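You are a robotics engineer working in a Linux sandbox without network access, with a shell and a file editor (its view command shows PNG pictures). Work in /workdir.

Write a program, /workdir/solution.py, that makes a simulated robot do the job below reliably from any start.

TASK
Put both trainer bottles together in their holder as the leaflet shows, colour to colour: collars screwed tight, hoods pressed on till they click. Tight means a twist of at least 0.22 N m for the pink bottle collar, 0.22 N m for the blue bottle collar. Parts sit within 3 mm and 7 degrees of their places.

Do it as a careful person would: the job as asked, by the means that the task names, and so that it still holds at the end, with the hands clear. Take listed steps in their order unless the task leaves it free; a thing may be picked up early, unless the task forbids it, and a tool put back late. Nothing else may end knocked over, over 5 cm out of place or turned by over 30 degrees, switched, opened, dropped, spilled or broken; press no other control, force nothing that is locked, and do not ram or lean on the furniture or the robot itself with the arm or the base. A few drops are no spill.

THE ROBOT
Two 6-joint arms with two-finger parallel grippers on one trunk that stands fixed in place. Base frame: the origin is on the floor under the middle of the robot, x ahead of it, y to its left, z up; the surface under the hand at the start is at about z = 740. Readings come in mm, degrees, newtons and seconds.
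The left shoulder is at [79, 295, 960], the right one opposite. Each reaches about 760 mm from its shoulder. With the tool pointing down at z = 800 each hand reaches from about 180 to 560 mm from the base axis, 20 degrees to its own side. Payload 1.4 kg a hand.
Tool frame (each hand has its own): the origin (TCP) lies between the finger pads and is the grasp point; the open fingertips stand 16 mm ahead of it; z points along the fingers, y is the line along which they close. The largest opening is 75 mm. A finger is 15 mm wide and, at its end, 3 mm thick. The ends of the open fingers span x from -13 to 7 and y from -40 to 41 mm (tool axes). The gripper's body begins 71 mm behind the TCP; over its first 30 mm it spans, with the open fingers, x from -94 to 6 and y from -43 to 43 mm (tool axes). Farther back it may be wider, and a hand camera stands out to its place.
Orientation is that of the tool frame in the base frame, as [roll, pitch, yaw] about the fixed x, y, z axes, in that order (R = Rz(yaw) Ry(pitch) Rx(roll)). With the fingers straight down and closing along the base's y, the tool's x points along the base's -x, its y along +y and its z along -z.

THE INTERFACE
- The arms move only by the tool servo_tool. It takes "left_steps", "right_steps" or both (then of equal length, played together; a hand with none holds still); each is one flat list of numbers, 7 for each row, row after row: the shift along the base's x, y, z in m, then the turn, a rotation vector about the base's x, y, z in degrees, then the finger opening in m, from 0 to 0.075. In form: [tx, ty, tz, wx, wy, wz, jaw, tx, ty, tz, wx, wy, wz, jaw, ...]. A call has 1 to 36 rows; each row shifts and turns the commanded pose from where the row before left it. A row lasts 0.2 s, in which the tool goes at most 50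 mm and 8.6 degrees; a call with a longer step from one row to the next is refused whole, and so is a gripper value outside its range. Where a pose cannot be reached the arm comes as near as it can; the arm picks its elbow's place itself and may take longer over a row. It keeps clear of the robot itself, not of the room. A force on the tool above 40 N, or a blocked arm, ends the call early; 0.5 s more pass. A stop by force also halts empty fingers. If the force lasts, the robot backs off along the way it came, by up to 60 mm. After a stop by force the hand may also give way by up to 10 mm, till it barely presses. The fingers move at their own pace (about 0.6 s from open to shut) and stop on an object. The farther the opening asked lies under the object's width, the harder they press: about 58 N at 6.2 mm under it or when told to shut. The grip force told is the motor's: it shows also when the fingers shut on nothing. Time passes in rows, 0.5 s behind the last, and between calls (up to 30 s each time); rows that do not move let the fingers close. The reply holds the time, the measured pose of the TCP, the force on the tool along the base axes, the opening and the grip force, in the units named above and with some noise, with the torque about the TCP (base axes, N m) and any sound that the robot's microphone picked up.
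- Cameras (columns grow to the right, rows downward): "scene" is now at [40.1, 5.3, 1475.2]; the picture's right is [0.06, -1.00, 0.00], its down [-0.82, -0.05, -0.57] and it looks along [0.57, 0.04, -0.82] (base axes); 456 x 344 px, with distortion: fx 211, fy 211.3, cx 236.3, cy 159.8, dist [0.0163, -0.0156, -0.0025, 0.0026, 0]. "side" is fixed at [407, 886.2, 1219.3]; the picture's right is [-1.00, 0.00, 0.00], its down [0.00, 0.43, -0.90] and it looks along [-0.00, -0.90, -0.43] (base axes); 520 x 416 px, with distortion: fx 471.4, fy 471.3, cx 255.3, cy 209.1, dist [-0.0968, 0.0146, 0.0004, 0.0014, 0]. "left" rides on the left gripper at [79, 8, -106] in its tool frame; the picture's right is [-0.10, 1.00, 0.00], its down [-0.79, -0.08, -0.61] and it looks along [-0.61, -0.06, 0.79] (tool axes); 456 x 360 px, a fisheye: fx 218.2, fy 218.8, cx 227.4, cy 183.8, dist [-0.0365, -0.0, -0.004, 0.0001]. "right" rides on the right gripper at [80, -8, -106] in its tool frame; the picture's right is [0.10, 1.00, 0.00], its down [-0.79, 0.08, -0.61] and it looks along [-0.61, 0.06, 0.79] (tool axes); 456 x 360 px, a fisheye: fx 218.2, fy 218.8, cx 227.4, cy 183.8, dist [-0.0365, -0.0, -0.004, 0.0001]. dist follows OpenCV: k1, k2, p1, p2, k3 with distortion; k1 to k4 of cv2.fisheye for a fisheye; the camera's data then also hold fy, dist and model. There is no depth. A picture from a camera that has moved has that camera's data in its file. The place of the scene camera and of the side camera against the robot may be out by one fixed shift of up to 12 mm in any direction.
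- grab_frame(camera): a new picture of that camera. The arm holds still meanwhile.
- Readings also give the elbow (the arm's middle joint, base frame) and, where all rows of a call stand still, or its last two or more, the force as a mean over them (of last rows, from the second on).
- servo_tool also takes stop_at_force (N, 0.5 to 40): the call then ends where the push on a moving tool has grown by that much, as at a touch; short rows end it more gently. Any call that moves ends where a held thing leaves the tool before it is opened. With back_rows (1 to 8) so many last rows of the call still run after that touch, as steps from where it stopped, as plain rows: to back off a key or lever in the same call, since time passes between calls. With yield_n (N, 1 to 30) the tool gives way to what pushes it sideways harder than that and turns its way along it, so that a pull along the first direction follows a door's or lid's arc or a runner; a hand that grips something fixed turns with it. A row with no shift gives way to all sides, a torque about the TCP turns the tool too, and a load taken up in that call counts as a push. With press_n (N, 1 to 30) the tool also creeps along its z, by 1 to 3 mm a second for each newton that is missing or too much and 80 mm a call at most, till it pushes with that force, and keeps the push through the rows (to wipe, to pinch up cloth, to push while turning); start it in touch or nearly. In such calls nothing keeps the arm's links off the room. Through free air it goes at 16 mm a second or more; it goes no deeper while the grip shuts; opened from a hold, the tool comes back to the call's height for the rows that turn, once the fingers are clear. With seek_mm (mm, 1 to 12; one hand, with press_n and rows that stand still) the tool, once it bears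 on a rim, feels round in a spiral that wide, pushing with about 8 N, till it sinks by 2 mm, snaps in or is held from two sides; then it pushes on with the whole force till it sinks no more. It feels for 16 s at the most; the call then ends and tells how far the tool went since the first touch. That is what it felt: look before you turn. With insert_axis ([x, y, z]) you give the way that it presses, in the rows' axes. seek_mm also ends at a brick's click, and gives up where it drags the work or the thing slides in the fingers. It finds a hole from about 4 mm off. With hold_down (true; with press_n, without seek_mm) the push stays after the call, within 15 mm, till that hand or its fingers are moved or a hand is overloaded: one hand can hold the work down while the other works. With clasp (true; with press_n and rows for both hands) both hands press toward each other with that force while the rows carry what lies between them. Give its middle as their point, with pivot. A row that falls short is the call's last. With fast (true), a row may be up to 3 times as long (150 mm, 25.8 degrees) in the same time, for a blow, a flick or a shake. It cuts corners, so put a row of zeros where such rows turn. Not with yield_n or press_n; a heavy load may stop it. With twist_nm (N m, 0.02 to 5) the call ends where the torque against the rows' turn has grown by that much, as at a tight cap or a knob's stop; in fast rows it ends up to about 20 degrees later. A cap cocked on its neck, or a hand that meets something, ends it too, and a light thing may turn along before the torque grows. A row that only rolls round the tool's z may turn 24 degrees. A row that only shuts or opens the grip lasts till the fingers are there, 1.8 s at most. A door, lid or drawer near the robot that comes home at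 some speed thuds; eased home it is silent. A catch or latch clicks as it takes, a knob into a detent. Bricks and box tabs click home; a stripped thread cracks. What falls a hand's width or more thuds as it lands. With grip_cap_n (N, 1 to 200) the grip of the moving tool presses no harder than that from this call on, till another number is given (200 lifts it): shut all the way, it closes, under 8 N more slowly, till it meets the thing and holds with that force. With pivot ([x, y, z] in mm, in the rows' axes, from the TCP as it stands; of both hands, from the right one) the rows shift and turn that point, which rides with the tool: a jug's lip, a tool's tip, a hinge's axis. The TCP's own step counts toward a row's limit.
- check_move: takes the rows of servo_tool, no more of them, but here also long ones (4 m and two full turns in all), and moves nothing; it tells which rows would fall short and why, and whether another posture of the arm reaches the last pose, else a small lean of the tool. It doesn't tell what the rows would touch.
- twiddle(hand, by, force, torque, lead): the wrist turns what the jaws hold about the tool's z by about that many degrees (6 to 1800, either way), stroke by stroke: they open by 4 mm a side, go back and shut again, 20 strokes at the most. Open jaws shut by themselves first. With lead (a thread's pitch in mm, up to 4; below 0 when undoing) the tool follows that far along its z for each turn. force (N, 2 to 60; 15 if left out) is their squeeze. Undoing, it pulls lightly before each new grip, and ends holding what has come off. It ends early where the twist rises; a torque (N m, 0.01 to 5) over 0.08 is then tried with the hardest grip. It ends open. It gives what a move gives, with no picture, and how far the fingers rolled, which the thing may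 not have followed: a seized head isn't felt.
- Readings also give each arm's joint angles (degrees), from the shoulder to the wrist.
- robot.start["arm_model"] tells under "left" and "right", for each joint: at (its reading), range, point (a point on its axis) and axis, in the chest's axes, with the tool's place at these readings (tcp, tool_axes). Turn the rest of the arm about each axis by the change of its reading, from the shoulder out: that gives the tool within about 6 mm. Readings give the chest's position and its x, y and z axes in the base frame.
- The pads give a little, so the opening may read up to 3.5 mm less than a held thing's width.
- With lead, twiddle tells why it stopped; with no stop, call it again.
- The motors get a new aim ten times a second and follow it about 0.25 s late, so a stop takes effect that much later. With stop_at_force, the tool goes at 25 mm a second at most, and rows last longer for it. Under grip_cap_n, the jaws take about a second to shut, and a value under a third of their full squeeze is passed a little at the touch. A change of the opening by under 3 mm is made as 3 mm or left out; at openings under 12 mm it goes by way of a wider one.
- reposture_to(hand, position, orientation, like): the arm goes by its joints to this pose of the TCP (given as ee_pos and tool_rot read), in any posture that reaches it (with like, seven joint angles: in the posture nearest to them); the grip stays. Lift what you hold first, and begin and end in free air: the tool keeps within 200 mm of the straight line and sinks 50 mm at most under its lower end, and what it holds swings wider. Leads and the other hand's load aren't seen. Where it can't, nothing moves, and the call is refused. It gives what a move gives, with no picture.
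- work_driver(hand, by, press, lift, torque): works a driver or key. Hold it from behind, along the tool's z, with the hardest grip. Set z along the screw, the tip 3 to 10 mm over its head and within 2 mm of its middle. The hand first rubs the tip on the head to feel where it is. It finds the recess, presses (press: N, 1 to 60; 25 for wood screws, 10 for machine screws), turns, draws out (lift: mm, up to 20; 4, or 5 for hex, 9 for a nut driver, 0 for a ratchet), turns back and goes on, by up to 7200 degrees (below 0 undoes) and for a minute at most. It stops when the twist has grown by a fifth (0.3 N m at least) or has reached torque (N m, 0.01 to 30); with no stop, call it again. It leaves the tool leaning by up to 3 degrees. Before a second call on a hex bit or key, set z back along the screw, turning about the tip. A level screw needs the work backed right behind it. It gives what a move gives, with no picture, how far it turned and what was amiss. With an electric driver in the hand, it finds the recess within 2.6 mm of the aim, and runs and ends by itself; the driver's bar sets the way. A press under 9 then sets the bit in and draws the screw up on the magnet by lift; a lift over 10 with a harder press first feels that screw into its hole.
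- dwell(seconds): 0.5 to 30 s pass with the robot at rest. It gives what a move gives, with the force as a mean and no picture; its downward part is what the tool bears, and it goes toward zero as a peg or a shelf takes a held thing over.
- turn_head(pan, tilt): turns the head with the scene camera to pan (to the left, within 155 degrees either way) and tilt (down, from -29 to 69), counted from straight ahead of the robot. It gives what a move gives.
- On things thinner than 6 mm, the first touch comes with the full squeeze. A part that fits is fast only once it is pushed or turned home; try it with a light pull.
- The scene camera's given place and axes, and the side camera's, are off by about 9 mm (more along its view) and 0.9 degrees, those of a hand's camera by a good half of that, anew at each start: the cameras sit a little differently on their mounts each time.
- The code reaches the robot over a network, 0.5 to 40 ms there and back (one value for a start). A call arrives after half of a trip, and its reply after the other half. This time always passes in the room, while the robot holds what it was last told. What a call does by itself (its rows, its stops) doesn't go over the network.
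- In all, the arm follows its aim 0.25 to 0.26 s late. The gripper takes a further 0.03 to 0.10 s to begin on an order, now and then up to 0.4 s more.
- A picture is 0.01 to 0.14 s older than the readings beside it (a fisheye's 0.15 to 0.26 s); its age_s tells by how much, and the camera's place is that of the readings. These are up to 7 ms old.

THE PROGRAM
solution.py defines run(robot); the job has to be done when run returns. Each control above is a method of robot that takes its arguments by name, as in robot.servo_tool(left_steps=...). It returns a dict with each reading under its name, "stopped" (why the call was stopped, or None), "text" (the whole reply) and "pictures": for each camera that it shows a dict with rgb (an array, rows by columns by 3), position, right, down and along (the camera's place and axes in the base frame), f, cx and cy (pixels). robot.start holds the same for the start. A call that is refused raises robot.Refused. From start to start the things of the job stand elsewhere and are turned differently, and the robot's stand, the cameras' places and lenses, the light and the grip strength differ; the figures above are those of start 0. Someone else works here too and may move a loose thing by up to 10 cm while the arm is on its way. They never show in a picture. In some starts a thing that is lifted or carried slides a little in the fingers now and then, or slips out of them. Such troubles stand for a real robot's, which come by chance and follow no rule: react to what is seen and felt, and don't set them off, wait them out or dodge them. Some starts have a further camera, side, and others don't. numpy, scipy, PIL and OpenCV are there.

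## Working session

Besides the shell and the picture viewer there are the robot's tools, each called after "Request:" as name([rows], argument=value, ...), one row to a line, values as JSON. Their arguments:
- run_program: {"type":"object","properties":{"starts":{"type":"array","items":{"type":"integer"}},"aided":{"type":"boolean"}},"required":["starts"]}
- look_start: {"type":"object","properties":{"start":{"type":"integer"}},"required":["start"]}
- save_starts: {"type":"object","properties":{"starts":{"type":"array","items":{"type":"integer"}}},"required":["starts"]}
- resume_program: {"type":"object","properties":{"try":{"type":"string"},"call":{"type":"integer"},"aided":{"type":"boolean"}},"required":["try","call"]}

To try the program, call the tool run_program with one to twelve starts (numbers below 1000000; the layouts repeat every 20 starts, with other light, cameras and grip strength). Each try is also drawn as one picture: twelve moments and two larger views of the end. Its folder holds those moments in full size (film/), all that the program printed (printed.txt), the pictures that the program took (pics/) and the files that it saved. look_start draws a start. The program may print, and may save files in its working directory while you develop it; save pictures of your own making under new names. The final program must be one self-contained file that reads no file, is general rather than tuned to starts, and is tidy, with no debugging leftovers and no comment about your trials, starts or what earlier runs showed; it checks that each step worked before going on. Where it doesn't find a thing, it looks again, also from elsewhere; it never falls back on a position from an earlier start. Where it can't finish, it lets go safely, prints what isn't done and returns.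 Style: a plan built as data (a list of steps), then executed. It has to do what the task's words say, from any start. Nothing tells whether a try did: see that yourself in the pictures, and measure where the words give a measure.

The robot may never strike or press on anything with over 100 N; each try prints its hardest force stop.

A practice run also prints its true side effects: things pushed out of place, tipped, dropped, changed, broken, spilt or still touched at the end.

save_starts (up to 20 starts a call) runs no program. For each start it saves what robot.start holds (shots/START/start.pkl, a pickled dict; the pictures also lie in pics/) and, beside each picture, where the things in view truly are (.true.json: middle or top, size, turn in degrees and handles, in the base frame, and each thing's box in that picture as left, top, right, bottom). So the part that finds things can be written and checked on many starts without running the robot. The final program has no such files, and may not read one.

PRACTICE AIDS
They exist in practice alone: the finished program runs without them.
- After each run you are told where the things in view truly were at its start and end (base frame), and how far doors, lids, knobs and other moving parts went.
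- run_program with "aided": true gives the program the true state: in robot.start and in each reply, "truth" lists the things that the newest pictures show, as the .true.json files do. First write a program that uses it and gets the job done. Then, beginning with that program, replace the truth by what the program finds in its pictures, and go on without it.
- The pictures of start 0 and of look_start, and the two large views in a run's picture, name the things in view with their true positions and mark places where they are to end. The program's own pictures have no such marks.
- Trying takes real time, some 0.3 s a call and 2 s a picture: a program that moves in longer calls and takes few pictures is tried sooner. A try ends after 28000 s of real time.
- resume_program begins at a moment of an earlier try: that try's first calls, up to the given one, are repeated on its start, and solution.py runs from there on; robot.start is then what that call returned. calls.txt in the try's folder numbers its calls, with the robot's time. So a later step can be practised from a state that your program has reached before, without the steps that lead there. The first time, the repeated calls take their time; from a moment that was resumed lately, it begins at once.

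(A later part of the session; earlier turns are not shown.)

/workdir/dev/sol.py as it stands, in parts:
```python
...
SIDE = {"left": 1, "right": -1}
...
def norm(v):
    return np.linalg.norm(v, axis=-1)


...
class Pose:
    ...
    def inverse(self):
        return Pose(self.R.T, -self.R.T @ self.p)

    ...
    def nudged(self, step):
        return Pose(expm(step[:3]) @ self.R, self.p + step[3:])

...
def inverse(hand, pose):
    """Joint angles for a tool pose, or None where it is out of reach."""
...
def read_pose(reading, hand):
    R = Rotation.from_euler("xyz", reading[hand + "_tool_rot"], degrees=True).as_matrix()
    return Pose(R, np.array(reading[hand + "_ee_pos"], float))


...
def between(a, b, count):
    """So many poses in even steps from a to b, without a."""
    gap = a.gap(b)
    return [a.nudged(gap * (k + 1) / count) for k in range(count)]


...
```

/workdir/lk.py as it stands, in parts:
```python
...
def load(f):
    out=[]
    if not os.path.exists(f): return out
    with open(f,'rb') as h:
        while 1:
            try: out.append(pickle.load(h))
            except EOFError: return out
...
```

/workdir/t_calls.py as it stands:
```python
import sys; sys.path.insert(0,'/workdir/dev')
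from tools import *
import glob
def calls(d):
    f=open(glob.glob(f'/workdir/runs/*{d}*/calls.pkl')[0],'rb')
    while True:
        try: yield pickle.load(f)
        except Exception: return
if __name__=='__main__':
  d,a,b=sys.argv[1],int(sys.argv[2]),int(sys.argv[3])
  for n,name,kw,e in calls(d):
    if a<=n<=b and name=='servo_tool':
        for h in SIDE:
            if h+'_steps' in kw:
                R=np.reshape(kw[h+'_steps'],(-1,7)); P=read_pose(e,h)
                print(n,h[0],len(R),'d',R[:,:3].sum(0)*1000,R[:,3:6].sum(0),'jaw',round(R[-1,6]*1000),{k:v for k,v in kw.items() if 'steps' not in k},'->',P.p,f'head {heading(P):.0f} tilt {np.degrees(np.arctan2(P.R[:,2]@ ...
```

```bash
cd /workdir && sed -n '/===== fit blue ring/,$p' runs/013_start69/out.txt | grep -vE "^      (pink|blue) (well|teat|collar|hood|bottle|ring)|TEXT.*stopped in row|####" | cut -c1-230 | sed -n 1,125p
```

```text
===== fit blue ring call 183 t=182.1 cpu=20
  look 185 r bri10 bst7 
  look 187 r bri9 bst7 
  look 189 r bri8 bst8 bte5 bho9 
   fingers right 0 15 n193 z 810.4 lag [ 0.6 -0.9  3.4] [-0.1 -0.9 -0.6] F [0.1, 0.6, -0.3] T [-0.03, 0.01, -0.02] w 51.9 g 10.6
  look 195 r bri9 bst8  | held ring 0.91 in [ 3.2  0.5 11.4] lean 1.6 off [   7.  -405.9   36.2] true [   4. -406.] z[817.0, 881.0] t1
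  look 197 l pwe10 pbo9 pri10 pte9 pco10 bwe10 bbo8 bte9 bco9  | held ring -1.00 in [ 3.2  0.5 11.4] lean 1.5 off [   7.5 -406.    36.5] true [   4. -406.] z[818.0, 881.0] t1
  look 199 r pri9 pst6 pco9 pho9 bwe7 bbo7 bri9  | held ring 0.95 in [ 3.2  0.5 11.3] lean 1.3 off [ 0.7 -1.  41.4] true [ 0. -1.] z[822.0, 887.0] t1
  look 200 r pri10 pst6 pco8 pho10 bwe7 bbo4 bri9  | held ring 0.94 in [ 3.3  0.5 11.2] lean 1.3 off [ 0.5 -0.9 41.6] true [ 0. -1.] z[822.0, 887.0] t1
  look 202 r pbo7 pri10 pst5 pte6 pco9 pho10 bwe8 bbo6 bri9  | held ring 0.93 in [ 3.4  0.5 11.1] lean 0.6 off [-0.7  0.2 36.1] true [-1.  0.] z[817.0, 882.0] t1
  look 203 l pwe9 pbo9 pri10 pte9 pco10 bwe10 bbo8 bri8 bte10 bco9  | held ring 0.81 in [ 3.5  0.4 10.9] lean 0.6 off [-0.7 -0.2 36.1] true [-1.  0.] z[817.0, 882.0] t1
  look 205 r pbo3 pri6 pst5 pte4 pco7 pho10 bwe4 bbo1 bri9  | held ring 0.89 in [ 3.6  0.5 10.8] lean 0.6 off [-0.8 -1.1 24.3] true [-2.  0.] z[805.0, 869.0] t0
  look 206 l pwe10 pbo8 pri10 pte9 pco10 bwe10 bbo9 bri8 bte10 bco10  | held ring 0.85 in [ 3.6  0.5 10.9] lean 0.5 off [-0.8 -1.  24. ] true [-2.  0.] z[805.0, 869.0] t0
  look 208 r pbo7 pri9 pst7 pte10 pco8 pho7 bwe7 bbo7 bri9  | held ring 0.92 in [ 3.6  0.5 10.8] lean 0.4 off [ 0.6  1.2 26.8] true [0. 2.] z[807.0, 872.0] t1
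  look 209 l pwe10 pbo8 pri10 pte9 pco10 bwe10 bbo8 bri8 bte10 bco10  | held ring 0.77 in [ 3.6  0.5 10.8] lean 0.4 off [ 0.6  1.1 26.7] true [-1.  2.] z[807.0, 872.0] t1
  look 211 r pbo9 pri8 pst6 pte9 pco7 pho6 bwe1 bbo3 bri9  | held ring 0.89 in [ 3.5  0.5 10.8] lean 0.1 off [ 0.4  0.8 26.8] true [-1.  2.] z[807.0, 872.0] t1
  look 212 l pwe10 pbo9 pri10 pte8 pco10 bwe10 bbo8 bri8 bte10 bco10  | held ring 0.76 in [ 3.5  0.5 10.9] lean 0.1 off [ 0.4  1.1 26.6] true [-1.  2.] z[807.0, 872.0] t1
  look 214 r pbo8 pri9 pst8 pte8 pco9 pho10 bwe7 bbo8 bri9  | held ring 0.89 in [ 3.6  0.5 10.8] lean 0.3 off [-1.3  0.4 23.7] true [-2.  1.] z[804.0, 868.0] t1
  look 215 l pwe10 pbo8 pri10 pte9 pco10 bwe10 bbo8 bri8 bte10 bco10  | held ring 0.80 in [ 3.6  0.5 10.8] lean 0.3 off [-1.3  0.6 23.6] true [-2.  1.] z[804.0, 868.0] t1
   STOP 216 stopped in row 3 (right hand): the force on the tool changed by as much as was asked; the commanded pose now lies on the row's line, as far along as the tool got
  look 217 l pwe10 pbo8 pri10 pte9 pco9 bwe10 bbo9 bri9 bte10 bco10  | held ring 0.86 in [ 3.7  0.3 10.1] lean 0.7 off [ 0.1  2.1 22. ] true [-1.  2.] z[802.0, 867.0] t1
  look 218 r pbo7 pri9 pst6 pte8 pco8 pho9 bwe8 bbo6 bri9  | held ring 0.93 in [ 3.8  0.4 10.2] lean 0.6 off [ 0.5  2.5 22. ] true [-1.  2.] z[802.0, 867.0] t1
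  look 220 r pbo9 pri9 pst7 pte10 pco8 pho10 bwe7 bbo9 bri10  | held ring 0.96 in [ 3.8  0.4 10.3] lean 0.4 off [-1.6 -0.4 23. ] true [-3.  0.] z[804.0, 867.0] t0
  look 221 l pwe10 pbo8 pri10 pte9 pco9 bwe10 bbo9 bri9 bte10 bco10  | held ring 0.88 in [ 3.8  0.4 10.4] lean 0.4 off [-1.5 -0.1 22.8] true [-3.  0.] z[804.0, 867.0] t0
  look 223 r pbo8 pri9 pst7 pte10 pco8 pho9 bwe6 bbo1 bri9  | held ring 0.90 in [ 3.8  0.4 10.4] lean 0.8 off [-1.3 -0.8 25. ] true [-3.  0.] z[806.0, 870.0] t1
  look 224 l pwe10 pbo8 pri10 pte9 pco9 bwe10 bbo4 bri9 bte10 bco10  | held ring 0.88 in [ 3.8  0.4 10.5] lean 0.8 off [-1.3 -0.4 24.9] true [-3.  0.] z[806.0, 870.0] t1
  look 226 r pbo6 pri9 pst7 pte8 pco10 pho10 bwe4 bbo2 bri9  | held ring 0.92 in [ 3.8  0.4 10.5] lean 0.7 off [-1.3 -1.6 24.4] true [-2.  0.] z[804.0, 869.0] t1
  look 227 l pwe10 pbo9 pri10 pte9 pco10 bwe9 bbo7 bri8 bte10 bco10  | held ring 0.77 in [ 3.8  0.4 10.6] lean 0.7 off [-1.4 -1.1 24.1] true [-2.  0.] z[804.0, 869.0] t1
  look 229 r pbo7 pri9 pst7 pte9 pco8 pho9 bwe7 bbo0 bri8  | held ring 0.85 in [ 3.8  0.4 10.6] lean 0.2 off [-0.1 -0.1 26.1] true [-1.  0.] z[807.0, 871.0] t1
  look 230 l pwe10 pbo9 pri10 pte9 pco10 bwe9 bbo2 bri8 bte10 bco10  | held ring 0.81 in [ 3.8  0.5 10.6] lean 0.2 off [-0.  -0.  26.1] true [-1.  0.] z[807.0, 871.0] t1
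   STOP 231 stopped in row 4 (right hand): the force on the tool changed by as much as was asked; the commanded pose now lies on the row's line, as far along as the tool got
  look 232 l pwe10 pbo8 pri10 pte9 pco10 bwe9 bbo8 bri8 bte10 bco10  | held ring 0.85 in [ 3.7  0.3 10.1] lean 0.9 off [ 0.7  0.6 21.8] true [-1.  1.] z[802.0, 868.0] t1
  look 233 r pbo6 pri8 pst6 pte10 pco8 pho9 bwe7 bbo7 bri9  | held ring 0.93 in [ 3.7  0.4 10.3] lean 0.6 off [ 0.8  0.6 22. ] true [-1.  1.] z[802.0, 868.0] t1
  look 235 r pbo9 pri9 pst7 pte10 pco8 pho9 bwe8 bbo9 bri9  | held ring 0.91 in [ 3.7  0.4 10.4] lean 0.5 off [-1.2 -1.1 23.1] true [-2.  0.] z[803.0, 868.0] t1
  look 236 l pwe10 pbo9 pri10 pte9 pco10 bwe10 bbo8 bri9 bte10 bco10  | held ring 0.88 in [ 3.7  0.4 10.5] lean 0.6 off [-1.1 -0.8 22.9] true [-2.  0.] z[803.0, 868.0] t1
  look 238 r pbo7 pri9 pst6 pte9 pco9 pho10 bwe8 bbo9 bri9  | held ring 0.93 in [ 3.7  0.4 10.6] lean 0.6 off [-1.7 -0.1 23.2] true [-2.  0.] z[803.0, 868.0] t1
  look 239 l pwe10 pbo9 pri10 pte9 pco10 bwe10 bbo7 bri9 bte10 bco10  | held ring 0.87 in [ 3.8  0.4 10.5] lean 0.6 off [-1.7 -0.2 23.1] true [-2.  0.] z[803.0, 868.0] t1
  look 241 r pbo9 pri9 pst7 pte10 pco8 pho9 bwe9 bbo1 bri9  | held ring 0.92 in [ 3.8  0.4 10.6] lean 0.6 off [-1.  -0.4 23.9] true [-2.  0.] z[804.0, 869.0] t1
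  look 242 l pwe10 pbo8 pri10 pte9 pco9 bwe10 bbo8 bri9 bte10 bco10  | held ring 0.88 in [ 3.8  0.4 10.6] lean 0.6 off [-1.  -0.3 23.8] true [-2.  0.] z[804.0, 869.0] t1
  look 244 r pbo9 pri9 pst7 pte10 pco7 pho9 bwe8 bbo9 bri9  | held ring 0.92 in [ 3.8  0.4 10.6] lean 0.3 off [-1.1 -0.7 23.1] true [-2.  0.] z[804.0, 868.0] t1
  look 245 l pwe10 pbo9 pri10 pte9 pco10 bwe10 bbo8 bri9 bte10 bco10  | held ring 0.86 in [ 3.8  0.4 10.6] lean 0.3 off [-1.1 -0.5 23. ] true [-2.  0.] z[804.0, 868.0] t1
   STOP 246 stopped in row 6 (right hand): the force on the tool changed by as much as was asked; the commanded pose now lies on the row's line, as far along as the tool got
  look 247 l pwe10 pbo9 pri10 pte9 pco10 bwe10 bbo2 bri8 bte10 bco10  | held ring 0.78 in [3.7 0.5 9.8] lean 1.9 off [ 4.6  3.5 21.1] true [2. 0.] z[801.0, 868.0] t3
  look 248 r pbo9 pri9 pst5 pco9 pho10 bwe8 bbo2 bri9  | held ring 0.89 in [3.7 0.5 9.7] lean 2.3 off [ 4.8  3.7 21.3] true [2. 0.] z[801.0, 868.0] t3
  look 250 r pbo9 pri9 pst6 pte9 pco8 pho9 bwe5 bbo4 bri8  | held ring 0.82 in [3.7 0.5 9.8] lean 1.0 off [ 1.2 -2.5 22.2] true [-1. -1.] z[801.0, 868.0] t2
  look 251 l pwe10 pbo9 pri10 pte8 pco10 bwe10 bbo5 bri9 bte10 bco10  | held ring 0.89 in [ 3.7  0.5 10. ] lean 1.2 off [ 1.1 -2.  21.9] true [-1. -1.] z[801.0, 868.0] t2
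  look 253 r pbo9 pri8 pst7 pte9 pco7 pho10 bwe7 bbo8 bri9  | held ring 0.86 in [ 3.7  0.5 10.1] lean 0.9 off [-0.2 -2.6 22.3] true [-2. -2.] z[802.0, 868.0] t2
  look 254 l pwe9 pbo9 pri10 pte9 pco10 bwe10 bbo6 bri9 bte10 bco10  | held ring 0.90 in [ 3.7  0.5 10.1] lean 1.0 off [-0.2 -2.4 22.2] true [-2. -2.] z[802.0, 868.0] t2
  look 256 r pbo7 pri8 pst6 pte8 pco8 pho10 bwe6 bbo0 bri8  | held ring 0.84 in [ 3.7  0.5 10.1] lean 0.6 off [-0.1 -0.3 26.6] true [-1.  0.] z[807.0, 872.0] t1
  look 257 l pwe10 pbo9 pri10 pte9 pco10 bwe10 bbo1 bri9 bte10 bco10  | held ring 0.86 in [ 3.7  0.5 10.1] lean 0.7 off [-0.  -0.3 26.5] true [-1.  0.] z[807.0, 872.0] t1
   STOP 258 stopped in row 7 (right hand): the force on the tool changed by as much as was asked; the commanded pose now lies on the row's line, as far along as the tool got
  look 259 l pwe10 pbo9 pri10 pte9 pco10 bwe10 bbo1 bri8 bte10 bco10  | held ring 0.78 in [3.4 0.5 9.2] lean 2.7 off [ 5.5  3.5 21.8] true [2. 0.] z[800.0, 869.0] t4
  look 260 r pbo8 pri9 pst7 pte10 pco9 pho10 bwe8 bbo1 bri7  | held ring 0.73 in [3.6 0.5 9.2] lean 3.0 off [ 5.7  3.7 21.8] true [2. 0.] z[800.0, 869.0] t4
  FAIL fit blue ring the blue ring does not go on
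  RECOVER 260
  look 261 r pbo8 pri9 pst6 pte9 pco9 pho9 bwe5 bbo1 bri8  | held ring 0.80 in [3.4 0.6 9.7] lean 3.5 off [ 5.7  4.3 21.8] true [2. 0.] z[800.0, 869.0] t4
      pink straw [475.7 486.2 743.2] lean 0.5 yaw -1 true [469. 482. 793.] [744.0, 842.0] -88.0 0
      blue straw [ 472.2 -283.1  743. ] lean 0.5 yaw 17 true [ 465. -285.  793.] [744.0, 842.0] -90.0 0
===== fit blue ring call 281 t=256.0 cpu=29
  look 283 l pwe10 pbo9 pri10 pst5 pte10 pco9 pho10 bwe10 bbo9  | held ring -1.00 in [ 3.5  0.4 10.1] lean 54.1 off [-238.4 -398.   222.7] true [-255. -383.] z[976.0, 1114.0] t54
  look 285 r pbo9 pri8 pst5 pte9 pco8 pho10 bwe7 bbo9 bri8  | held ring 0.76 in [ 3.5  0.6 10.4] lean 1.2 off [-1.4 -1.1 38.8] true [-2. -4.] z[819.0, 884.0] t1
  look 286 r pbo9 pri8 pst4 pte9 pco9 pho10 bwe7 bbo9 bri8  | held ring 0.81 in [ 3.4  0.6 10.5] lean 1.3 off [-1.5 -0.9 38.8] true [-2. -4.] z[819.0, 884.0] t1
  look 288 r pbo9 pri9 pst5 pte9 pco9 pho10 bwe4 bbo6 bri8  | held ring 0.78 in [ 3.4  0.6 10.5] lean 0.1 off [-0.6  0.6 34. ] true [-1.  0.] z[815.0, 879.0] t0
  look 289 l pwe10 pbo9 pri10 pst5 pte9 pco9 pho10 bwe10 bbo9 bri9  | held ring 0.85 in [ 3.7  0.5 10.2] lean 0.0 off [-0.7  0.2 33.8] true [-1.  0.] z[815.0, 879.0] t0
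  look 291 r pbo10 pri9 pst5 pte9 pco9 pho10 bwe7 bbo10 bri8  | held ring 0.82 in [ 3.7  0.5 10.2] lean 0.3 off [-1.6 -0.1 25.4] true [-2. -1.] z[807.0, 870.0] t0
  look 292 l pwe10 pbo9 pri10 pst5 pte9 pco9 pho10 bwe10 bbo9 bri9  | held ring 0.86 in [ 3.8  0.5 10. ] lean 0.3 off [-1.6 -0.4 25.3] true [-2. -1.] z[807.0, 870.0] t0
  look 294 r pbo10 pri9 pst5 pte9 pco10 pho10 bwe8 bbo9 bri7  | held ring 0.72 in [ 3.8  0.5 10. ] lean 0.1 off [ 0.1 -0.  26.4] true [ 0. -1.] z[807.0, 871.0] t0
  look 295 l pwe10 pbo9 pri10 pst5 pte9 pco9 pho10 bwe10 bbo9 bri8  | held ring 0.84 in [ 3.8  0.5 10. ] lean 0.1 off [ 0.1 -0.1 26.2] true [ 0. -1.] z[807.0, 871.0] t0
  look 297 l pwe10 pbo9 pri10 pst5 pte9 pco9 pho10 bwe10 bbo9 bri9  | held ring 0.87 in [4.1 0.2 9.7] lean 0.3 off [-0.3 -1.5  4.5] true [-1. -1.] z[786.0, 850.0] t0
  look 298 r pbo9 pri8 pst6 pte5 pco8 pho10 bwe6 bbo10 bri8  | held ring 0.84 in [4.  0.4 9.6] lean 0.4 off [-0.7 -1.   4.6] true [-1. -1.] z[786.0, 850.0] t0
   fingers right 69 None n299 z 849.8 lag [1.  1.6 0.7] [ 0.3 -0.1 -0.2] F [-1.1, -0.4, 0.5] T [-0.04, -0.01, -0.01] w 68.6 g 0.2
  look 301 l pwe10 pbo9 pri10 pst5 pte9 pco9 pho10 bwe9 bbo8 bri9 
  look 302 r pbo9 pri8 pte9 pco7 pho9 bwe7 bbo8 bri9 
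     T  we [539.2 164.  754. ] y38 t0 bo [540. 165. 804.] y-40 t0 ri [540. 165. 812.] y39 t0
===== fit pink straw call 302 t=277.8 cpu=31
  look 304 l pst10 pte10 pco10 pho10 
  look 306 l pst10 pte10 pco10 pho9 
  look 308 l pst9 pte10 pco10 pho9 
   fingers left 0 12 n312 z 849.7 lag [ 2.1 -1.4 -0.3] [ 0.1 -0.5  0.7] F [-2.9, -1.0, 1.9] T [0.07, -0.05, 0.03] w 12.9 g 13.4
  look 314 l pst10 pte10 pco10 pho9  | held straw 1.00 in [ 35.1  -0.1 101.4] lean 1.3 off [ 29.1 396.2  40.9] true [ 30. 395.] z[817.0, 915.0] t0
  look 316 r pwe8 pbo8 pri9 bwe9 bbo8 bri9  | held straw -1.00 in [ 35.1  -0.1 101.4] lean 1.3 off [ 29.4 396.   41. ] true [ 30. 395.] z[817.0, 915.0] t0
  look 318 l pwe10 pbo7 pri9 pst10 bwe10 bbo7 bri9 bte9 bco9  | held straw 0.96 in [ 35.1  -0.1 101.5] lean 0.7 off [ -1.5  -0.5 104.4] true [-2. -1.] z[880.0, 978.0] t1
  look 319 l pwe10 pbo7 pri9 pst10 bwe10 bbo7 bri9 bte9 bco9  | held straw 0.96 in [ 35.   -0.1 101.6] lean 0.6 off [ -1.5  -0.6 104.3] true [-2. -1.] z[880.0, 978.0] t1
  look 321 l pwe10 pbo8 pri9 pst9 bwe9 bbo7 bri8 bte8 bco9  | held straw 0.92 in [ 34.8  -0.1 101.9] lean 0.9 off [-5.1  0.  86.9] true [-5.  0.] z[863.0, 961.0] t0
  look 322 r pwe8 pbo8 pri8 pst9 bwe9 bbo7 bri9  | held straw 0.88 in [ 35.   -0.1 101.7] lean 0.9 off [-5.3  0.1 87. ] true [-5.  0.] z[863.0, 961.0] t0
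  look 324 l pwe10 pbo8 pri9 pst9 bwe10 bbo7 bri8 bte9 bco9  | held straw 0.91 in [ 34.9  -0.1 101.8] lean 0.2 off [-1.8 -1.6 89.8] true [-2. -1.] z[865.0, 964.0] t1
  look 325 r pwe8 pbo8 pri9 pst10 bwe9 bbo7 bri9  | held straw 1.00 in [ 34.8  -0.1 101.8] lean 0.1 off [-1.7 -1.6 89.8] true [-2. -1.] z[865.0, 964.0] t1
  look 327 l pwe9 pbo8 pri10 pst10 bwe10 bbo9 bri9 bte9 bco9 bho10  | held straw 0.97 in [ 34.7  -0.1 101.9] lean 1.0 off [-7.   0.4 13. ] true [-7.  0.] z[789.0, 887.0] t0
  look 328 r pwe8 pbo8 pri8 pst4 bwe9 bbo7 bri9  | held straw 0.38 in [ 34.7  -0.1 101.8] lean 1.0 off [-7.   0.4 13.1] true [-7.  0.] z[789.0, 887.0] t0
  look 330 l pwe9 pbo9 pri9 pst10 bwe10 bbo8 bri8 bte9 bco10 bho10  | held straw 0.99 in [ 34.5  -0.1 101.8] lean 0.3 off [-3.8 -1.   6.9] true [-4. -1.] z[783.0, 881.0] t1
  look 331 r pwe8 pbo8 pri8 pst4 bwe9 bbo8 bri8  | held straw 0.36 in [ 34.5  -0.1 101.8] lean 0.3 off [-3.8 -0.9  6.9] true [-4. -1.] z[783.0, 881.0] t1
  look 333 l pwe9 pbo8 pri9 pst9 bwe9 bbo8 bri9 bte8 bco10 bho10  | held straw 0.93 in [ 34.4  -0.1 101.8] lean 0.1 off [-2.6  0.6  5.3] true [-3.  1.] z[781.0, 879.0] t1
  look 334 r pwe9 pbo8 pri8 pst4 bwe9 bbo8 bri9  | held straw 0.35 in [ 34.4  -0.1 101.8] lean 0.1 off [-2.5  0.6  5.3] true [-3.  1.] z[781.0, 879.0] t1
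  look 336 l pwe9 pbo8 pri9 pst9 bwe10 bbo9 bri9 bte9 bco10 bho10  | held straw 0.89 in [ 34.3  -0.1 101.8] lean 0.1 off [-2.3  0.3  4.9] true [-3.  1.] z[781.0, 879.0] t0
  look 337 r pwe8 pbo8 pri8 pst4 bwe9 bbo8 bri9  | held straw 0.41 in [ 34.3  -0.1 101.8] lean 0.1 off [-2.3  0.3  4.9] true [-3.  1.] z[781.0, 879.0] t0
  look 339 l pwe9 pbo8 pri10 pst9 bwe10 bbo9 bri9 bte9 bco10 bho10  | held straw 0.92 in [ 34.2  -0.1 101.8] lean 0.0 off [-2.1  0.4  5. ] true [-3.  1.] z[781.0, 879.0] t0
  look 340 r pwe8 pbo8 pri9 pst4 bwe9 bbo8 bri9  | held straw 0.42 in [ 34.2  -0.1 101.8] lean 0.1 off [-2.1  0.4  5. ] true [-3.  1.] z[781.0, 879.0] t0
  look 342 l pwe9 pbo8 pri9 pst10 bwe10 bbo9 bri9 bte9 bco10 bho10  | held straw 0.99 in [ 34.5  -0.  101.7] lean 0.6 off [-0.7 -0.   1.6] true [-1.  0.] z[778.0, 876.0] t0
  look 343 r pwe8 pbo8 pri8 pst5 bwe9 bbo9 bri8  | held straw 0.49 in [ 34.4  -0.  101.6] lean 0.3 off [-0.7 -0.   1.8] true [-1.  0.] z[778.0, 876.0] t0
   fingers left 31.5 None n344 z 884.2 lag [4.3 0.7 1.3] [-0.3 -0.6  0.4] F [-0.8, 0.3, 0.7] T [-0.01, 0.01, -0.01] w 32.0 g 0.0
  look 346 l pwe9 pbo8 pri9 pst10 bwe10 bbo9 bri9 bte9 bco9 bho10 
  look 347 r pwe9 pbo8 pri8 pst6 bwe9 bbo8 bri9 
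     T  we [436.8  84.  754. ] y38 t0 bo [437.  85. 804.] y-121 t0 ri [437.  84. 812.] y-142 t0 st [437.  85. 824.] y-146 t0
===== fit blue straw call 347 t=313.6 cpu=35
  look 349 r bst9 bte8 
  look 351 r bst8 bte8 bho7 
  look 353 r bst6 bte5 bho7 
   fingers right 0 12 n355 z 846.1 lag [-1.1 -0.1  1.1] [-0.1 -0.  -0.1] F [0.4, 0.0, -0.4] T [-0.01, -0.03, 0.02] w 12.9 g 13.0
  look 357 r bst7 bte8  | held straw 0.74 in [86.5  0.1 54.2] lean 1.7 off [ -75.5 -450.5   41.1] true [ -77. -450.] z[815.0, 913.0] t1
  look 359 l pwe10 pbo9 pri10 pst10 pte9 pco9 bwe10 bbo9 bri10 bco10  | held straw -1.00 in [86.5  0.1 54.2] lean 1.7 off [ -75.3 -450.9   41.3] true [ -76. -450.] z[815.0, 914.0] t1
  look 361 r pte8 pco7 pho10 bri8 bst6  | held straw 0.64 in [87.   0.1 53.3] lean 0.3 off [  1.7  -4.  104.3] true [ 0. -6.] z[879.0, 978.0] t2
  look 362 r pte8 pco7 pho10 bri7 bst5  | held straw 0.53 in [87.4  0.  52.8] lean 1.8 off [  1.5  -4.6 104.2] true [ 0. -6.] z[879.0, 978.0] t2
  look 364 r pte8 pco8 pho10 bri6 bst6  | held straw 0.57 in [87.6  0.1 52.5] lean 0.4 off [-0.6  0.9 91.4] true [-1.  1.] z[867.0, 965.0] t0
  look 365 l pwe10 pbo9 pri10 pst10 pte10 pco10 bwe10 bbo9 bri9 bst6 bco10  | held straw 0.61 in [87.3  0.1 52.9] lean 0.4 off [-0.5  1.4 91.5] true [-1.  1.] z[867.0, 965.0] t0
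  look 367 r pri10 pst7 pte7 pco6 pho9 bbo9 bri7 bst5  | held straw 0.52 in [87.4  0.1 52.8] lean 0.6 off [-1.9 -0.  13.5] true [-2.  1.] z[788.0, 886.0] t0
  look 368 l pwe10 pbo9 pri10 pst10 pte9 pco9 bwe10 bbo9 bri10 bst6 bco10  | held straw 0.59 in [87.3  0.1 53.1] lean 0.6 off [-1.7  0.3 13.4] true [-2.  1.] z[788.0, 886.0] t0
  look 369 r pri10 pst9 pte7 pco7 pho10 bbo9 bri7 bst5  | held straw 0.51 in [87.2  0.  53.1] lean 0.6 off [-1.8  0.3 13.1] true [-2.  1.] z[788.0, 886.0] t0
  look 372 r pri10 pst6 pte7 pco6 pho9 bwe10 bbo9 bri9 bst5  | held straw 0.47 in [86.7  1.4 53.5] lean 1.0 off [-3.   0.7  6.3] true [-2.  0.] z[781.0, 879.0] t1
  look 373 l pwe10 pbo9 pri10 pst9 pte10 pco10 bwe10 bbo8 bri9 bst6 bco10  | held straw 0.59 in [86.7  1.4 53.6] lean 1.1 off [-2.9  0.9  6.2] true [-2.  0.] z[780.0, 879.0] t1
  look 374 r pri10 pst6 pte8 pco6 pho10 bwe10 bbo9 bri8 bst5  | held straw 0.48 in [87.1  1.1 53.2] lean 1.7 off [-3.   0.   5.6] true [-2.  0.] z[780.0, 879.0] t1
  look 377 r pbo6 pri10 pst6 pte7 pco2 pho9 bwe6 bbo0 bri3 bst6  | held straw 0.58 in [78.  -0.5 68.5] lean 0.1 off [0.5 2.1 3.9] true [-5. -6.] z[778.0, 878.0] t3
  look 378 l pwe10 pbo9 pri10 pst10 pte9 pco9 bwe9 bbo2 bri2 bst0 bco10  | held straw 0.02 in [78.  -0.5 68.5] lean 0.1 off [0.5 2.1 3.9] true [-5. -6.] z[778.0, 878.0] t3
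  look 379 r pbo6 pri10 pst6 pte7 pco5 pho10 bwe9 bbo1 bri3 bst5  | held straw 0.51 in [78.2  0.1 68. ] lean 0.3 off [-0.5  2.1  3.9] true [-5. -6.] z[778.0, 878.0] t3
  look 382 r pbo7 pri9 pst6 pte8 pco9 bwe7 bbo0 bri2 bst8  | held straw 0.82 in [86.2  0.1 55. ] lean 0.6 off [-0.2 -3.6  1.8] true [-1. -2.] z[776.0, 876.0] t3
  look 383 l pwe10 pbo9 pri10 pst9 pte10 pco9 bwe9 bbo2 bri2 bst4 bco10  | held straw 0.36 in [86.1  0.  55.1] lean 0.7 off [-0.  -3.4  1.9] true [-1. -2.] z[776.0, 876.0] t3
```

```bash
cd /workdir && cat > t_play.py <<'EOF'
from t_calls import *
import pickle
np.set_printoptions(precision=2,formatter={'float':lambda x:'%6.2f'%x})
def series(d):
    """per hand: (n, commanded joint path incl. start, measured q, F, options, flags)"""
    st=pickle.load(open(glob.glob(f'/workdir/runs/*{d}*/start.pkl')[0],'rb')); aim={h:read_pose(st,h) for h in SIDE}; out={h:[] for h in SIDE}; clean={h:True for h in SIDE}
    for n,name,kw,e in calls(d):
        if name!='servo_tool': continue
        for h in SIDE:
            if h+'_steps' not in kw: continue
            path=[aim[h]]
            for r in np.reshape(kw[h+'_steps'],(-1,7)): path.append(path[-1].nudged(np.r_[np.radians(r[3:6]),r[:3]*1000]))
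            P=read_pose(e,h); odd=bool(e['stopped'] or 'out of reach' in e['text'])
            if odd:
                fine=[x for a,b in zip(path,path[1:]) for x in between(a,b,20)]; k=int(np.argmin([norm(x.p-P.p) for x in fine])); path=[path[0],fine[k]]; clean[h]=False
            aim[h]=path[-1]; Q=[inverse(h,x) for x in path]; q=inverse(h,P)
            if q is not None and all(x is not None for x in Q): out[h].append((n,np.degrees(Q),np.degrees(q),np.array(e[h+'_contact_force']),odd,clean[h],e[h+'_grip_force'],'stop_at_force' in kw))
    return out
if __name__=='__main__':
    d,h,a,b=sys.argv[1],sys.argv[2],int(sys.argv[3]),int(sys.argv[4]); prev=None
    for n,Q,q,F,odd,clean,g,_ in series(d)[h]:
        if a<=n<=b: print(n,len(Q)-1,'cmd',Q[-1]-Q[0],'moved',q-prev,'lag',Q[-1]-q,'!'*odd)
        prev=q
EOF
python3 t_play.py 013_start69 right 183 216; python3 t_play.py 013_start69 left 302 346;  python3 t_play.py 013_start60 right 46 83
```

```text
184 20 cmd [-22.67  26.39 -20.38  -0.31  59.66  57.06] moved [-22.60  25.82 -20.20  -0.52  58.37  56.52] lag [ -0.04  -0.43   0.98  -1.01   1.04   0.76] 
186 3 cmd [ -0.09   4.09   2.70  -6.63   0.39   0.54] moved [  0.01   4.13   2.38  -5.65   0.61   1.17] lag [ -0.14  -0.47   1.29  -1.99   0.82   0.13] 
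188 5 cmd [  0.05   5.13   0.87  -5.54   0.18   0.61] moved [ -0.18   4.65   1.83  -6.77   0.00  -0.06] lag [  0.10   0.01   0.34  -0.76   0.99   0.79] 
190 2 cmd [  0.04  -0.14   0.19  -0.23   0.43   0.38] moved [  0.07   0.11   0.29  -0.71   0.55   0.60] lag [  0.07  -0.24   0.24  -0.29   0.87   0.57] 
191 2 cmd [ -0.02  -0.21  -0.06   0.37  -0.11  -0.19] moved [  0.09  -0.07   0.07  -0.02  -0.00  -0.01] lag [ -0.04  -0.38   0.10   0.10   0.77   0.40] 
192 2 cmd [ -0.09  -0.06  -0.10   0.25  -0.08  -0.14] moved [ -0.25  -0.11  -0.09   0.18  -0.10  -0.40] lag [  0.12  -0.32   0.09   0.18   0.78   0.66] 
193 3 cmd [  0.00   0.00   0.00   0.00   0.00   0.00] moved [  0.01   0.01  -0.17   0.48  -0.01   0.19] lag [  0.11  -0.33   0.25  -0.30   0.79   0.47] 
194 6 cmd [ -0.04  -8.66  -4.23  12.94  -0.48  -0.36] moved [  0.11  -8.42  -4.36  13.17  -0.07  -0.17] lag [ -0.05  -0.57   0.38  -0.53   0.38   0.28] 
198 30 cmd [ 14.22  26.75 -44.01  -9.30 -94.71 -77.12] moved [ 14.30  26.49 -44.68  -8.53 -93.67 -77.63] lag [ -0.13  -0.32   1.05  -1.30  -0.66   0.80] 
201 2 cmd [ -0.09   0.45   1.50  -2.69  -0.48   1.18] moved [  0.02   0.16   1.36  -1.95  -0.26   0.76] lag [ -0.23  -0.03   1.19  -2.04  -0.88   1.21] 
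204 2 cmd [  0.01   0.92   0.36  -1.26   0.16   0.31] moved [ -0.08   0.81   1.17  -1.72  -0.05   0.02] lag [ -0.14   0.09   0.38  -1.59  -0.67   1.50] 
207 2 cmd [  0.01   0.01  -0.24  -0.05   0.09   0.40] moved [  0.05   0.37  -1.08   0.19  -0.01   0.34] lag [ -0.18  -0.28   1.21  -1.83  -0.57   1.56] 
210 2 cmd [ -0.04  -0.20   0.43  -0.01   0.07   0.12] moved [ -0.08   0.12  -0.31   0.23  -0.17   0.32] lag [ -0.14  -0.60   1.95  -2.07  -0.33   1.35] 
213 2 cmd [ -0.00  -0.20   0.34   0.06   0.18  -0.18] moved [ -0.01  -0.03   0.46  -0.05  -0.04  -0.05] lag [ -0.14  -0.77   1.82  -1.96  -0.11   1.22] 
216 1 cmd [  0.01   0.31   0.17  -0.45   0.03  -0.10] moved [  0.12   0.29   0.40  -1.54   0.03  -0.13] lag [ -0.25  -0.76   1.59  -0.87  -0.11   1.26] !
303 10 cmd [ 37.23  18.94 -37.75  32.15  13.42  17.21] moved [ 37.37  19.15 -37.17  31.11  13.18  17.63] lag [ -0.16  -0.17  -0.40   0.13   0.50   0.16] 
305 3 cmd [ -0.13   0.97   6.95  -8.11   0.04  -0.12] moved [ -0.23   0.90   6.64  -7.54   0.02   0.07] lag [ -0.06  -0.11  -0.09  -0.44   0.53  -0.04] 
307 5 cmd [ -0.19   2.08   5.59  -7.66  -0.03  -0.31] moved [ -0.10   2.21   4.80  -7.01  -0.03  -0.10] lag [ -0.15  -0.23   0.69  -1.09   0.52  -0.25] 
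309 2 cmd [ -0.09   0.19   0.06  -0.74  -0.10  -0.45] moved [ -0.07   0.04   0.43  -1.08  -0.06  -0.24] lag [ -0.17  -0.08   0.32  -0.75   0.48  -0.46] 
310 2 cmd [ -0.01   0.05  -0.17   0.16  -0.05  -0.22] moved [  0.00  -0.01  -0.01   0.02   0.00   0.00] lag [ -0.18  -0.02   0.16  -0.61   0.43  -0.69] 
311 2 cmd [  0.00   0.01  -0.06   0.08  -0.03  -0.17] moved [  0.11   0.24  -0.46   0.33  -0.15  -0.57] lag [ -0.29  -0.26   0.56  -0.86   0.55  -0.28] 
312 3 cmd [  0.00   0.00   0.00   0.00   0.00   0.00] moved [ -0.08  -0.02   0.06  -0.43  -0.08  -0.06] lag [ -0.21  -0.23   0.51  -0.43   0.64  -0.22] 
313 7 cmd [  0.10  -3.79 -11.52  15.90   0.25   0.91] moved [  0.04  -3.67 -11.30  15.64   0.30   0.29] lag [ -0.14  -0.35   0.29  -0.18   0.59   0.40] 
317 14 cmd [-51.76  -4.20  -7.61  11.17   2.33   5.80] moved [-51.85  -4.41  -7.21  11.02   2.19   5.91] lag [ -0.05  -0.14  -0.11  -0.03   0.73   0.29] 
320 3 cmd [  0.13  -0.91   4.67  -4.10   0.06   0.30] moved [ -0.03  -0.92   5.20  -3.99   0.33   0.07] lag [  0.11  -0.13  -0.64  -0.14   0.46   0.52] 
323 2 cmd [  0.11   0.06  -0.51   0.00  -0.05   0.26] moved [ -0.02  -0.07  -0.41  -0.21  -0.07   0.18] lag [  0.23  -0.00  -0.74   0.07   0.48   0.59] 
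326 9 cmd [ -0.10   1.85  15.17 -15.98   0.21   0.26] moved [ -0.10   1.56  15.07 -15.52   0.02   0.28] lag [  0.23   0.28  -0.64  -0.39   0.66   0.58] 
329 2 cmd [  0.14   0.30   1.43  -2.27   0.04   0.29] moved [  0.17   0.28   1.10  -1.97   0.19   0.36] lag [  0.20   0.30  -0.30  -0.69   0.52   0.51] 
332 2 cmd [  0.12   0.16  -0.04  -0.08   0.02   0.25] moved [  0.23   0.17   0.14  -0.29  -0.03   0.22] lag [  0.10   0.30  -0.49  -0.47   0.57   0.54] 
335 2 cmd [ -0.02   0.22  -0.50   0.43   0.04   0.04] moved [ -0.07   0.21  -0.30   0.18   0.01   0.03] lag [  0.14   0.30  -0.70  -0.23   0.60   0.55] 
338 2 cmd [  0.01   0.11  -0.37   0.40   0.09   0.06] moved [  0.02  -0.09   0.11  -0.11   0.00   0.02] lag [  0.13   0.51  -1.18   0.29   0.69   0.59] 
341 3 cmd [ -0.01   0.55   0.15  -0.39   0.08   0.04] moved [ -0.13   0.53  -0.04  -0.39   0.02   0.06] lag [  0.26   0.53  -0.99   0.29   0.75   0.57] 
344 3 cmd [  0.00   0.00   0.00   0.00   0.00   0.00] moved [  0.01   0.10  -0.08   0.08   0.01   0.01] lag [  0.24   0.42  -0.91   0.21   0.74   0.55] 
345 4 cmd [ -0.26  -1.48  -4.73   6.68  -0.00   0.02] moved [ -0.04  -1.27  -4.18   5.86   0.28   0.25] lag [  0.02   0.21  -1.46   1.04   0.46   0.32] 
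47 13 cmd [-19.73  15.78 -47.18  41.59  20.14  28.83] moved [-19.65  16.02 -47.46  41.62  19.55  28.27] lag [ -0.05  -0.13   0.62  -0.75   0.24   0.40] 
49 3 cmd [ -0.16   0.62   6.59  -7.24  -0.01  -0.16] moved [ -0.22   0.51   6.59  -7.21  -0.10  -0.02] lag [  0.01  -0.02   0.62  -0.78   0.33   0.26] 
51 4 cmd [ -0.17   1.11   4.89  -6.07   0.96   2.46] moved [ -0.25   0.78   5.48  -6.51   0.81   2.09] lag [  0.09   0.30   0.02  -0.35   0.48   0.62] 
53 2 cmd [ -0.01   0.20  -0.12  -0.06  -0.16  -0.90] moved [  0.13   0.31  -0.08  -0.11   0.30   0.03] lag [ -0.05   0.19  -0.02  -0.29   0.01  -0.31] 
54 3 cmd [  0.00   0.00   0.00   0.00   0.00   0.00] moved [ -0.07   0.08  -0.10   0.04   0.14  -0.16] lag [  0.02   0.11   0.08  -0.32  -0.13  -0.14] 
55 6 cmd [ -0.01  -2.51 -10.77  13.29   0.10   0.83] moved [  0.14  -2.24 -10.56  12.49   0.08   0.40] lag [ -0.13  -0.16  -0.13   0.47  -0.11   0.29] 
59 8 cmd [ 20.36   5.50  -5.54   1.07   0.25  -0.33] moved [ 20.27   5.53  -6.18   1.67   0.33  -0.00] lag [ -0.04  -0.19   0.51  -0.12  -0.18  -0.04] 
62 2 cmd [ -0.27  -1.50   4.83  -4.19  -0.23  -0.18] moved [ -0.27  -1.27   5.10  -3.94  -0.12  -0.07] lag [ -0.05  -0.42   0.24  -0.37  -0.30  -0.15] 
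65 2 cmd [ -0.09  -0.19   1.52  -1.94  -0.20   0.03] moved [ -0.19  -0.79   2.57  -2.59  -0.15  -0.01] lag [  0.05   0.18  -0.81   0.28  -0.35  -0.11] 
68 2 cmd [  0.08   0.38  -0.70   0.40  -0.01   0.14] moved [  0.07  -0.01  -0.47  -0.03  -0.04   0.06] lag [  0.05   0.56  -1.04   0.72  -0.32  -0.02] 
71 2 cmd [  0.05   0.22  -0.01   0.22   0.01   0.08] moved [  0.06   0.53  -0.38   0.66   0.07   0.07] lag [  0.05   0.25  -0.67   0.27  -0.38  -0.02] 
74 2 cmd [  0.00  -0.26   0.30  -0.33  -0.06   0.07] moved [  0.02  -0.02  -0.38  -0.00  -0.00  -0.09] lag [  0.03   0.01   0.00  -0.05  -0.44   0.14] 
77 7 cmd [ -0.01   0.70   3.96  -4.55   0.09  -0.01] moved [  0.02   0.64   3.65  -4.20   0.04   0.12] lag [ -0.00   0.06   0.31  -0.40  -0.39   0.01] 
80 3 cmd [  0.00   0.00   0.00   0.00   0.00   0.00] moved [  0.04   0.05   0.05   0.00  -0.03  -0.06] lag [ -0.04   0.01   0.26  -0.40  -0.36   0.07] 
81 6 cmd [  0.01  -0.83 -14.23  15.18   0.33  -0.08] moved [ -0.12  -1.17 -13.46  14.14  -0.01  -0.12] lag [  0.10   0.35  -0.51   0.65  -0.03   0.11] 
```

```bash
cd /workdir; wc -l src/*; cat build.py ed.py; cat src/a_*.py
```

```text
  184 src/a_geometry.py
  242 src/b_arm.py
  301 src/c_shapes.py
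  261 src/d_world.py
  359 src/e_planner.py
  156 src/f_rig.py
  400 src/g_skills.py
 1903 total
import glob,sys
src=''.join(open(f).read() for f in sorted(glob.glob('/workdir/src/[a-z]_*.py'))).rstrip()+'\n'
open('/workdir/dev/sol.py','w').write(src)
if len(sys.argv)>1 and sys.argv[1]=='final': open('/workdir/solution.py','w').write(src)
elif len(sys.argv)>1: open('/workdir/solution.py','w').write(src+'\n\n'+''.join(open(f).read() for f in sys.argv[1:]))
def sub(f,*pairs):
    s=open(f).read()
    for a,b in pairs:
        assert s.count(a)==1,(f,a,s.count(a))
        s=s.replace(a,b)
    open(f,'w').write(s)
def span(f,a,b,new):
    s=open(f).read(); i=s.index(a); j=s.index(b,i) if b else len(s)
    open(f,'w').write(s[:i]+new+s[j:])
"""Puts two trainer bottles together in their holder.

The hand cameras find the parts by their outlines, and the same measurements calibrate the arms.
Each step of PLAN is planned round the things on the table, steered by sight and checked.
Lengths are in mm and angles in radians, unless a name or a docstring says degrees.
"""
import itertools
from dataclasses import dataclass

import cv2
import numpy as np
from scipy.spatial.distance import cdist
from scipy.spatial.transform import Rotation

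cv2.setNumThreads(1)

# ---------------------------------------------------------------- geometry and kinematics

UP = np.array([0., 0., 1.])
TABLE = 740.
SIDE = {"left": 1, "right": -1}
OTHER = {"left": "right", "right": "left"}
JOINT_LOW = np.radians([-148, -88, 25, -88, -88, -118])
JOINT_HIGH = np.radians([148, 118, 175, 88, 88, 118])
WRIST_TO_TCP = np.array([44, 0, 166.3])
UPPER_ARM, FOREARM, WRIST = 264., np.array([-60., 0., 245.]), 74.
OPEN = 75.


def rx(a):
    c, s = np.cos(a), np.sin(a)
    return np.array([[1, 0, 0], [0, c, -s], [0, s, c]])


def ry(a):
    c, s = np.cos(a), np.sin(a)
    return np.array([[c, 0, s], [0, 1, 0], [-s, 0, c]])


def rz(a):
    c, s = np.cos(a), np.sin(a)
    return np.array([[c, -s, 0], [s, c, 0], [0, 0, 1]])


def expm(v):
    return cv2.Rodrigues(np.asarray(v, float))[0]


def logm(R):
    return Rotation.from_matrix(R).as_rotvec()


def skew(v):
    return np.array([[0, -v[2], v[1]], [v[2], 0, -v[0]], [-v[1], v[0], 0]])


def norm(v):
    return np.linalg.norm(v, axis=-1)


def unit(v):
    return v / (norm(v)[..., None] + 1e-12)


def wrap(a, period=2 * np.pi):
    return (a + period / 2) % period - period / 2


def azimuth(v):
    return np.arctan2(v[1], v[0])


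def turns(axes, points):
    """Twists (columns, about the origin) of turns about the axes through the points."""
    return np.r_[axes.T, np.cross(points, axes).T]


def shifts(axes):
    return np.r_[0 * axes.T, axes.T]


def about(point):
    """Takes a twist about the origin to the turn and the shift of a point."""
    A = np.eye(6)
    A[3:, :3] = -skew(point)
    return A


@dataclass
class Pose:
    R: np.ndarray
    p: np.ndarray

    def __matmul__(self, other):
        return Pose(self.R @ other.R, self.p + self.R @ other.p)

    def inverse(self):
        return Pose(self.R.T, -self.R.T @ self.p)

    def apply(self, X):
        return X @ self.R.T + self.p

    def local(self, X):
        return (X - self.p) @ self.R

    def moved(self, shift):
        return Pose(self.R, self.p + shift)

    def turned(self, R, centre):
        return Pose(R @ self.R, centre + R @ (self.p - centre))

    def nudged(self, step):
        return Pose(expm(step[:3]) @ self.R, self.p + step[3:])

    def gap(self, goal):
        """The step that nudges this pose to the goal."""
        return np.r_[logm(goal.R @ self.R.T), goal.p - self.p]

    @property
    def yaw(self):
        return azimuth(self.R[:, 0])

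    @property
    def lean(self):
        """Degrees between the z axis and the vertical."""
        return np.degrees(np.arccos(np.clip(self.R[2, 2], -1, 1)))


def pointing(yaw, tilt):
    """Tool axes with the fingers tilted from straight down toward a heading, both in degrees."""
    return rz(np.radians(yaw)) @ ry(np.radians(180 - tilt))


def shoulder(hand):
    return np.array([60., 300. * SIDE[hand], 960.])


def forward(hand, q):
    """The tool's pose, and a point and the direction of each joint's axis."""
    R = rz(q[0])
    points, axes = [shoulder(hand), shoulder(hand) + 20 * R[:, 0]], [UP] + [R[:, 1]] * 3
    for angle, link in zip(q[1:4], (UPPER_ARM * UP, FOREARM, WRIST * UP)):
        R = R @ ry(angle)
        points.append(points[-1] + R @ link)
    R1 = R @ rx(q[4]) @ rz(q[5])
    return (Pose(R1, points[-1] + R1 @ WRIST_TO_TCP), np.array(points + points[-1:]),
            np.array(axes + [R[:, 0], R1[:, 2]]))


def inverse(hand, pose):
    """Joint angles for a tool pose, or None where it is out of reach."""
    w = pose.p - pose.R @ WRIST_TO_TCP - shoulder(hand)
    heading = azimuth(w)
    L = rz(-heading) @ pose.R
    pitch = np.arctan2(L[0, 2], L[2, 2]) % (2 * np.pi)
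    swing = -np.arcsin(np.clip(L[1, 2], -1, 1))
    M = rx(-swing) @ ry(-pitch) @ L
    out = np.hypot(w[0], w[1]) - 20 - WRIST * np.sin(pitch)
    up = w[2] - WRIST * np.cos(pitch)
    fore = norm(FOREARM)
    c = (out ** 2 + up ** 2 - UPPER_ARM ** 2 - fore ** 2) / (2 * UPPER_ARM * fore)
    if abs(c) > 1:
        return None
    bend = np.arccos(c)
    lift = np.arctan2(out, up) - np.arctan2(fore * np.sin(bend), UPPER_ARM + fore * c)
    elbow = bend + np.arctan2(-FOREARM[0], FOREARM[2])
    return np.array([heading, lift, elbow, pitch - lift - elbow, swing, np.arctan2(M[1, 0], M[0, 0])])


def joint_room(q):
    """Degrees left to the nearest joint limit."""
    return -99. if q is None else np.degrees(min((q - JOINT_LOW).min(), (JOINT_HIGH - q).min()))


def read_pose(reading, hand):
    R = Rotation.from_euler("xyz", reading[hand + "_tool_rot"], degrees=True).as_matrix()
    return Pose(R, np.array(reading[hand + "_ee_pos"], float))


def read_joints(reading, hand):
    s, a = SIDE[hand], reading[hand + "_joint angles"]
    return np.radians([-s * a[0], a[1], a[3], a[4], -s * (a[5] - 90), -s * a[6]])
```

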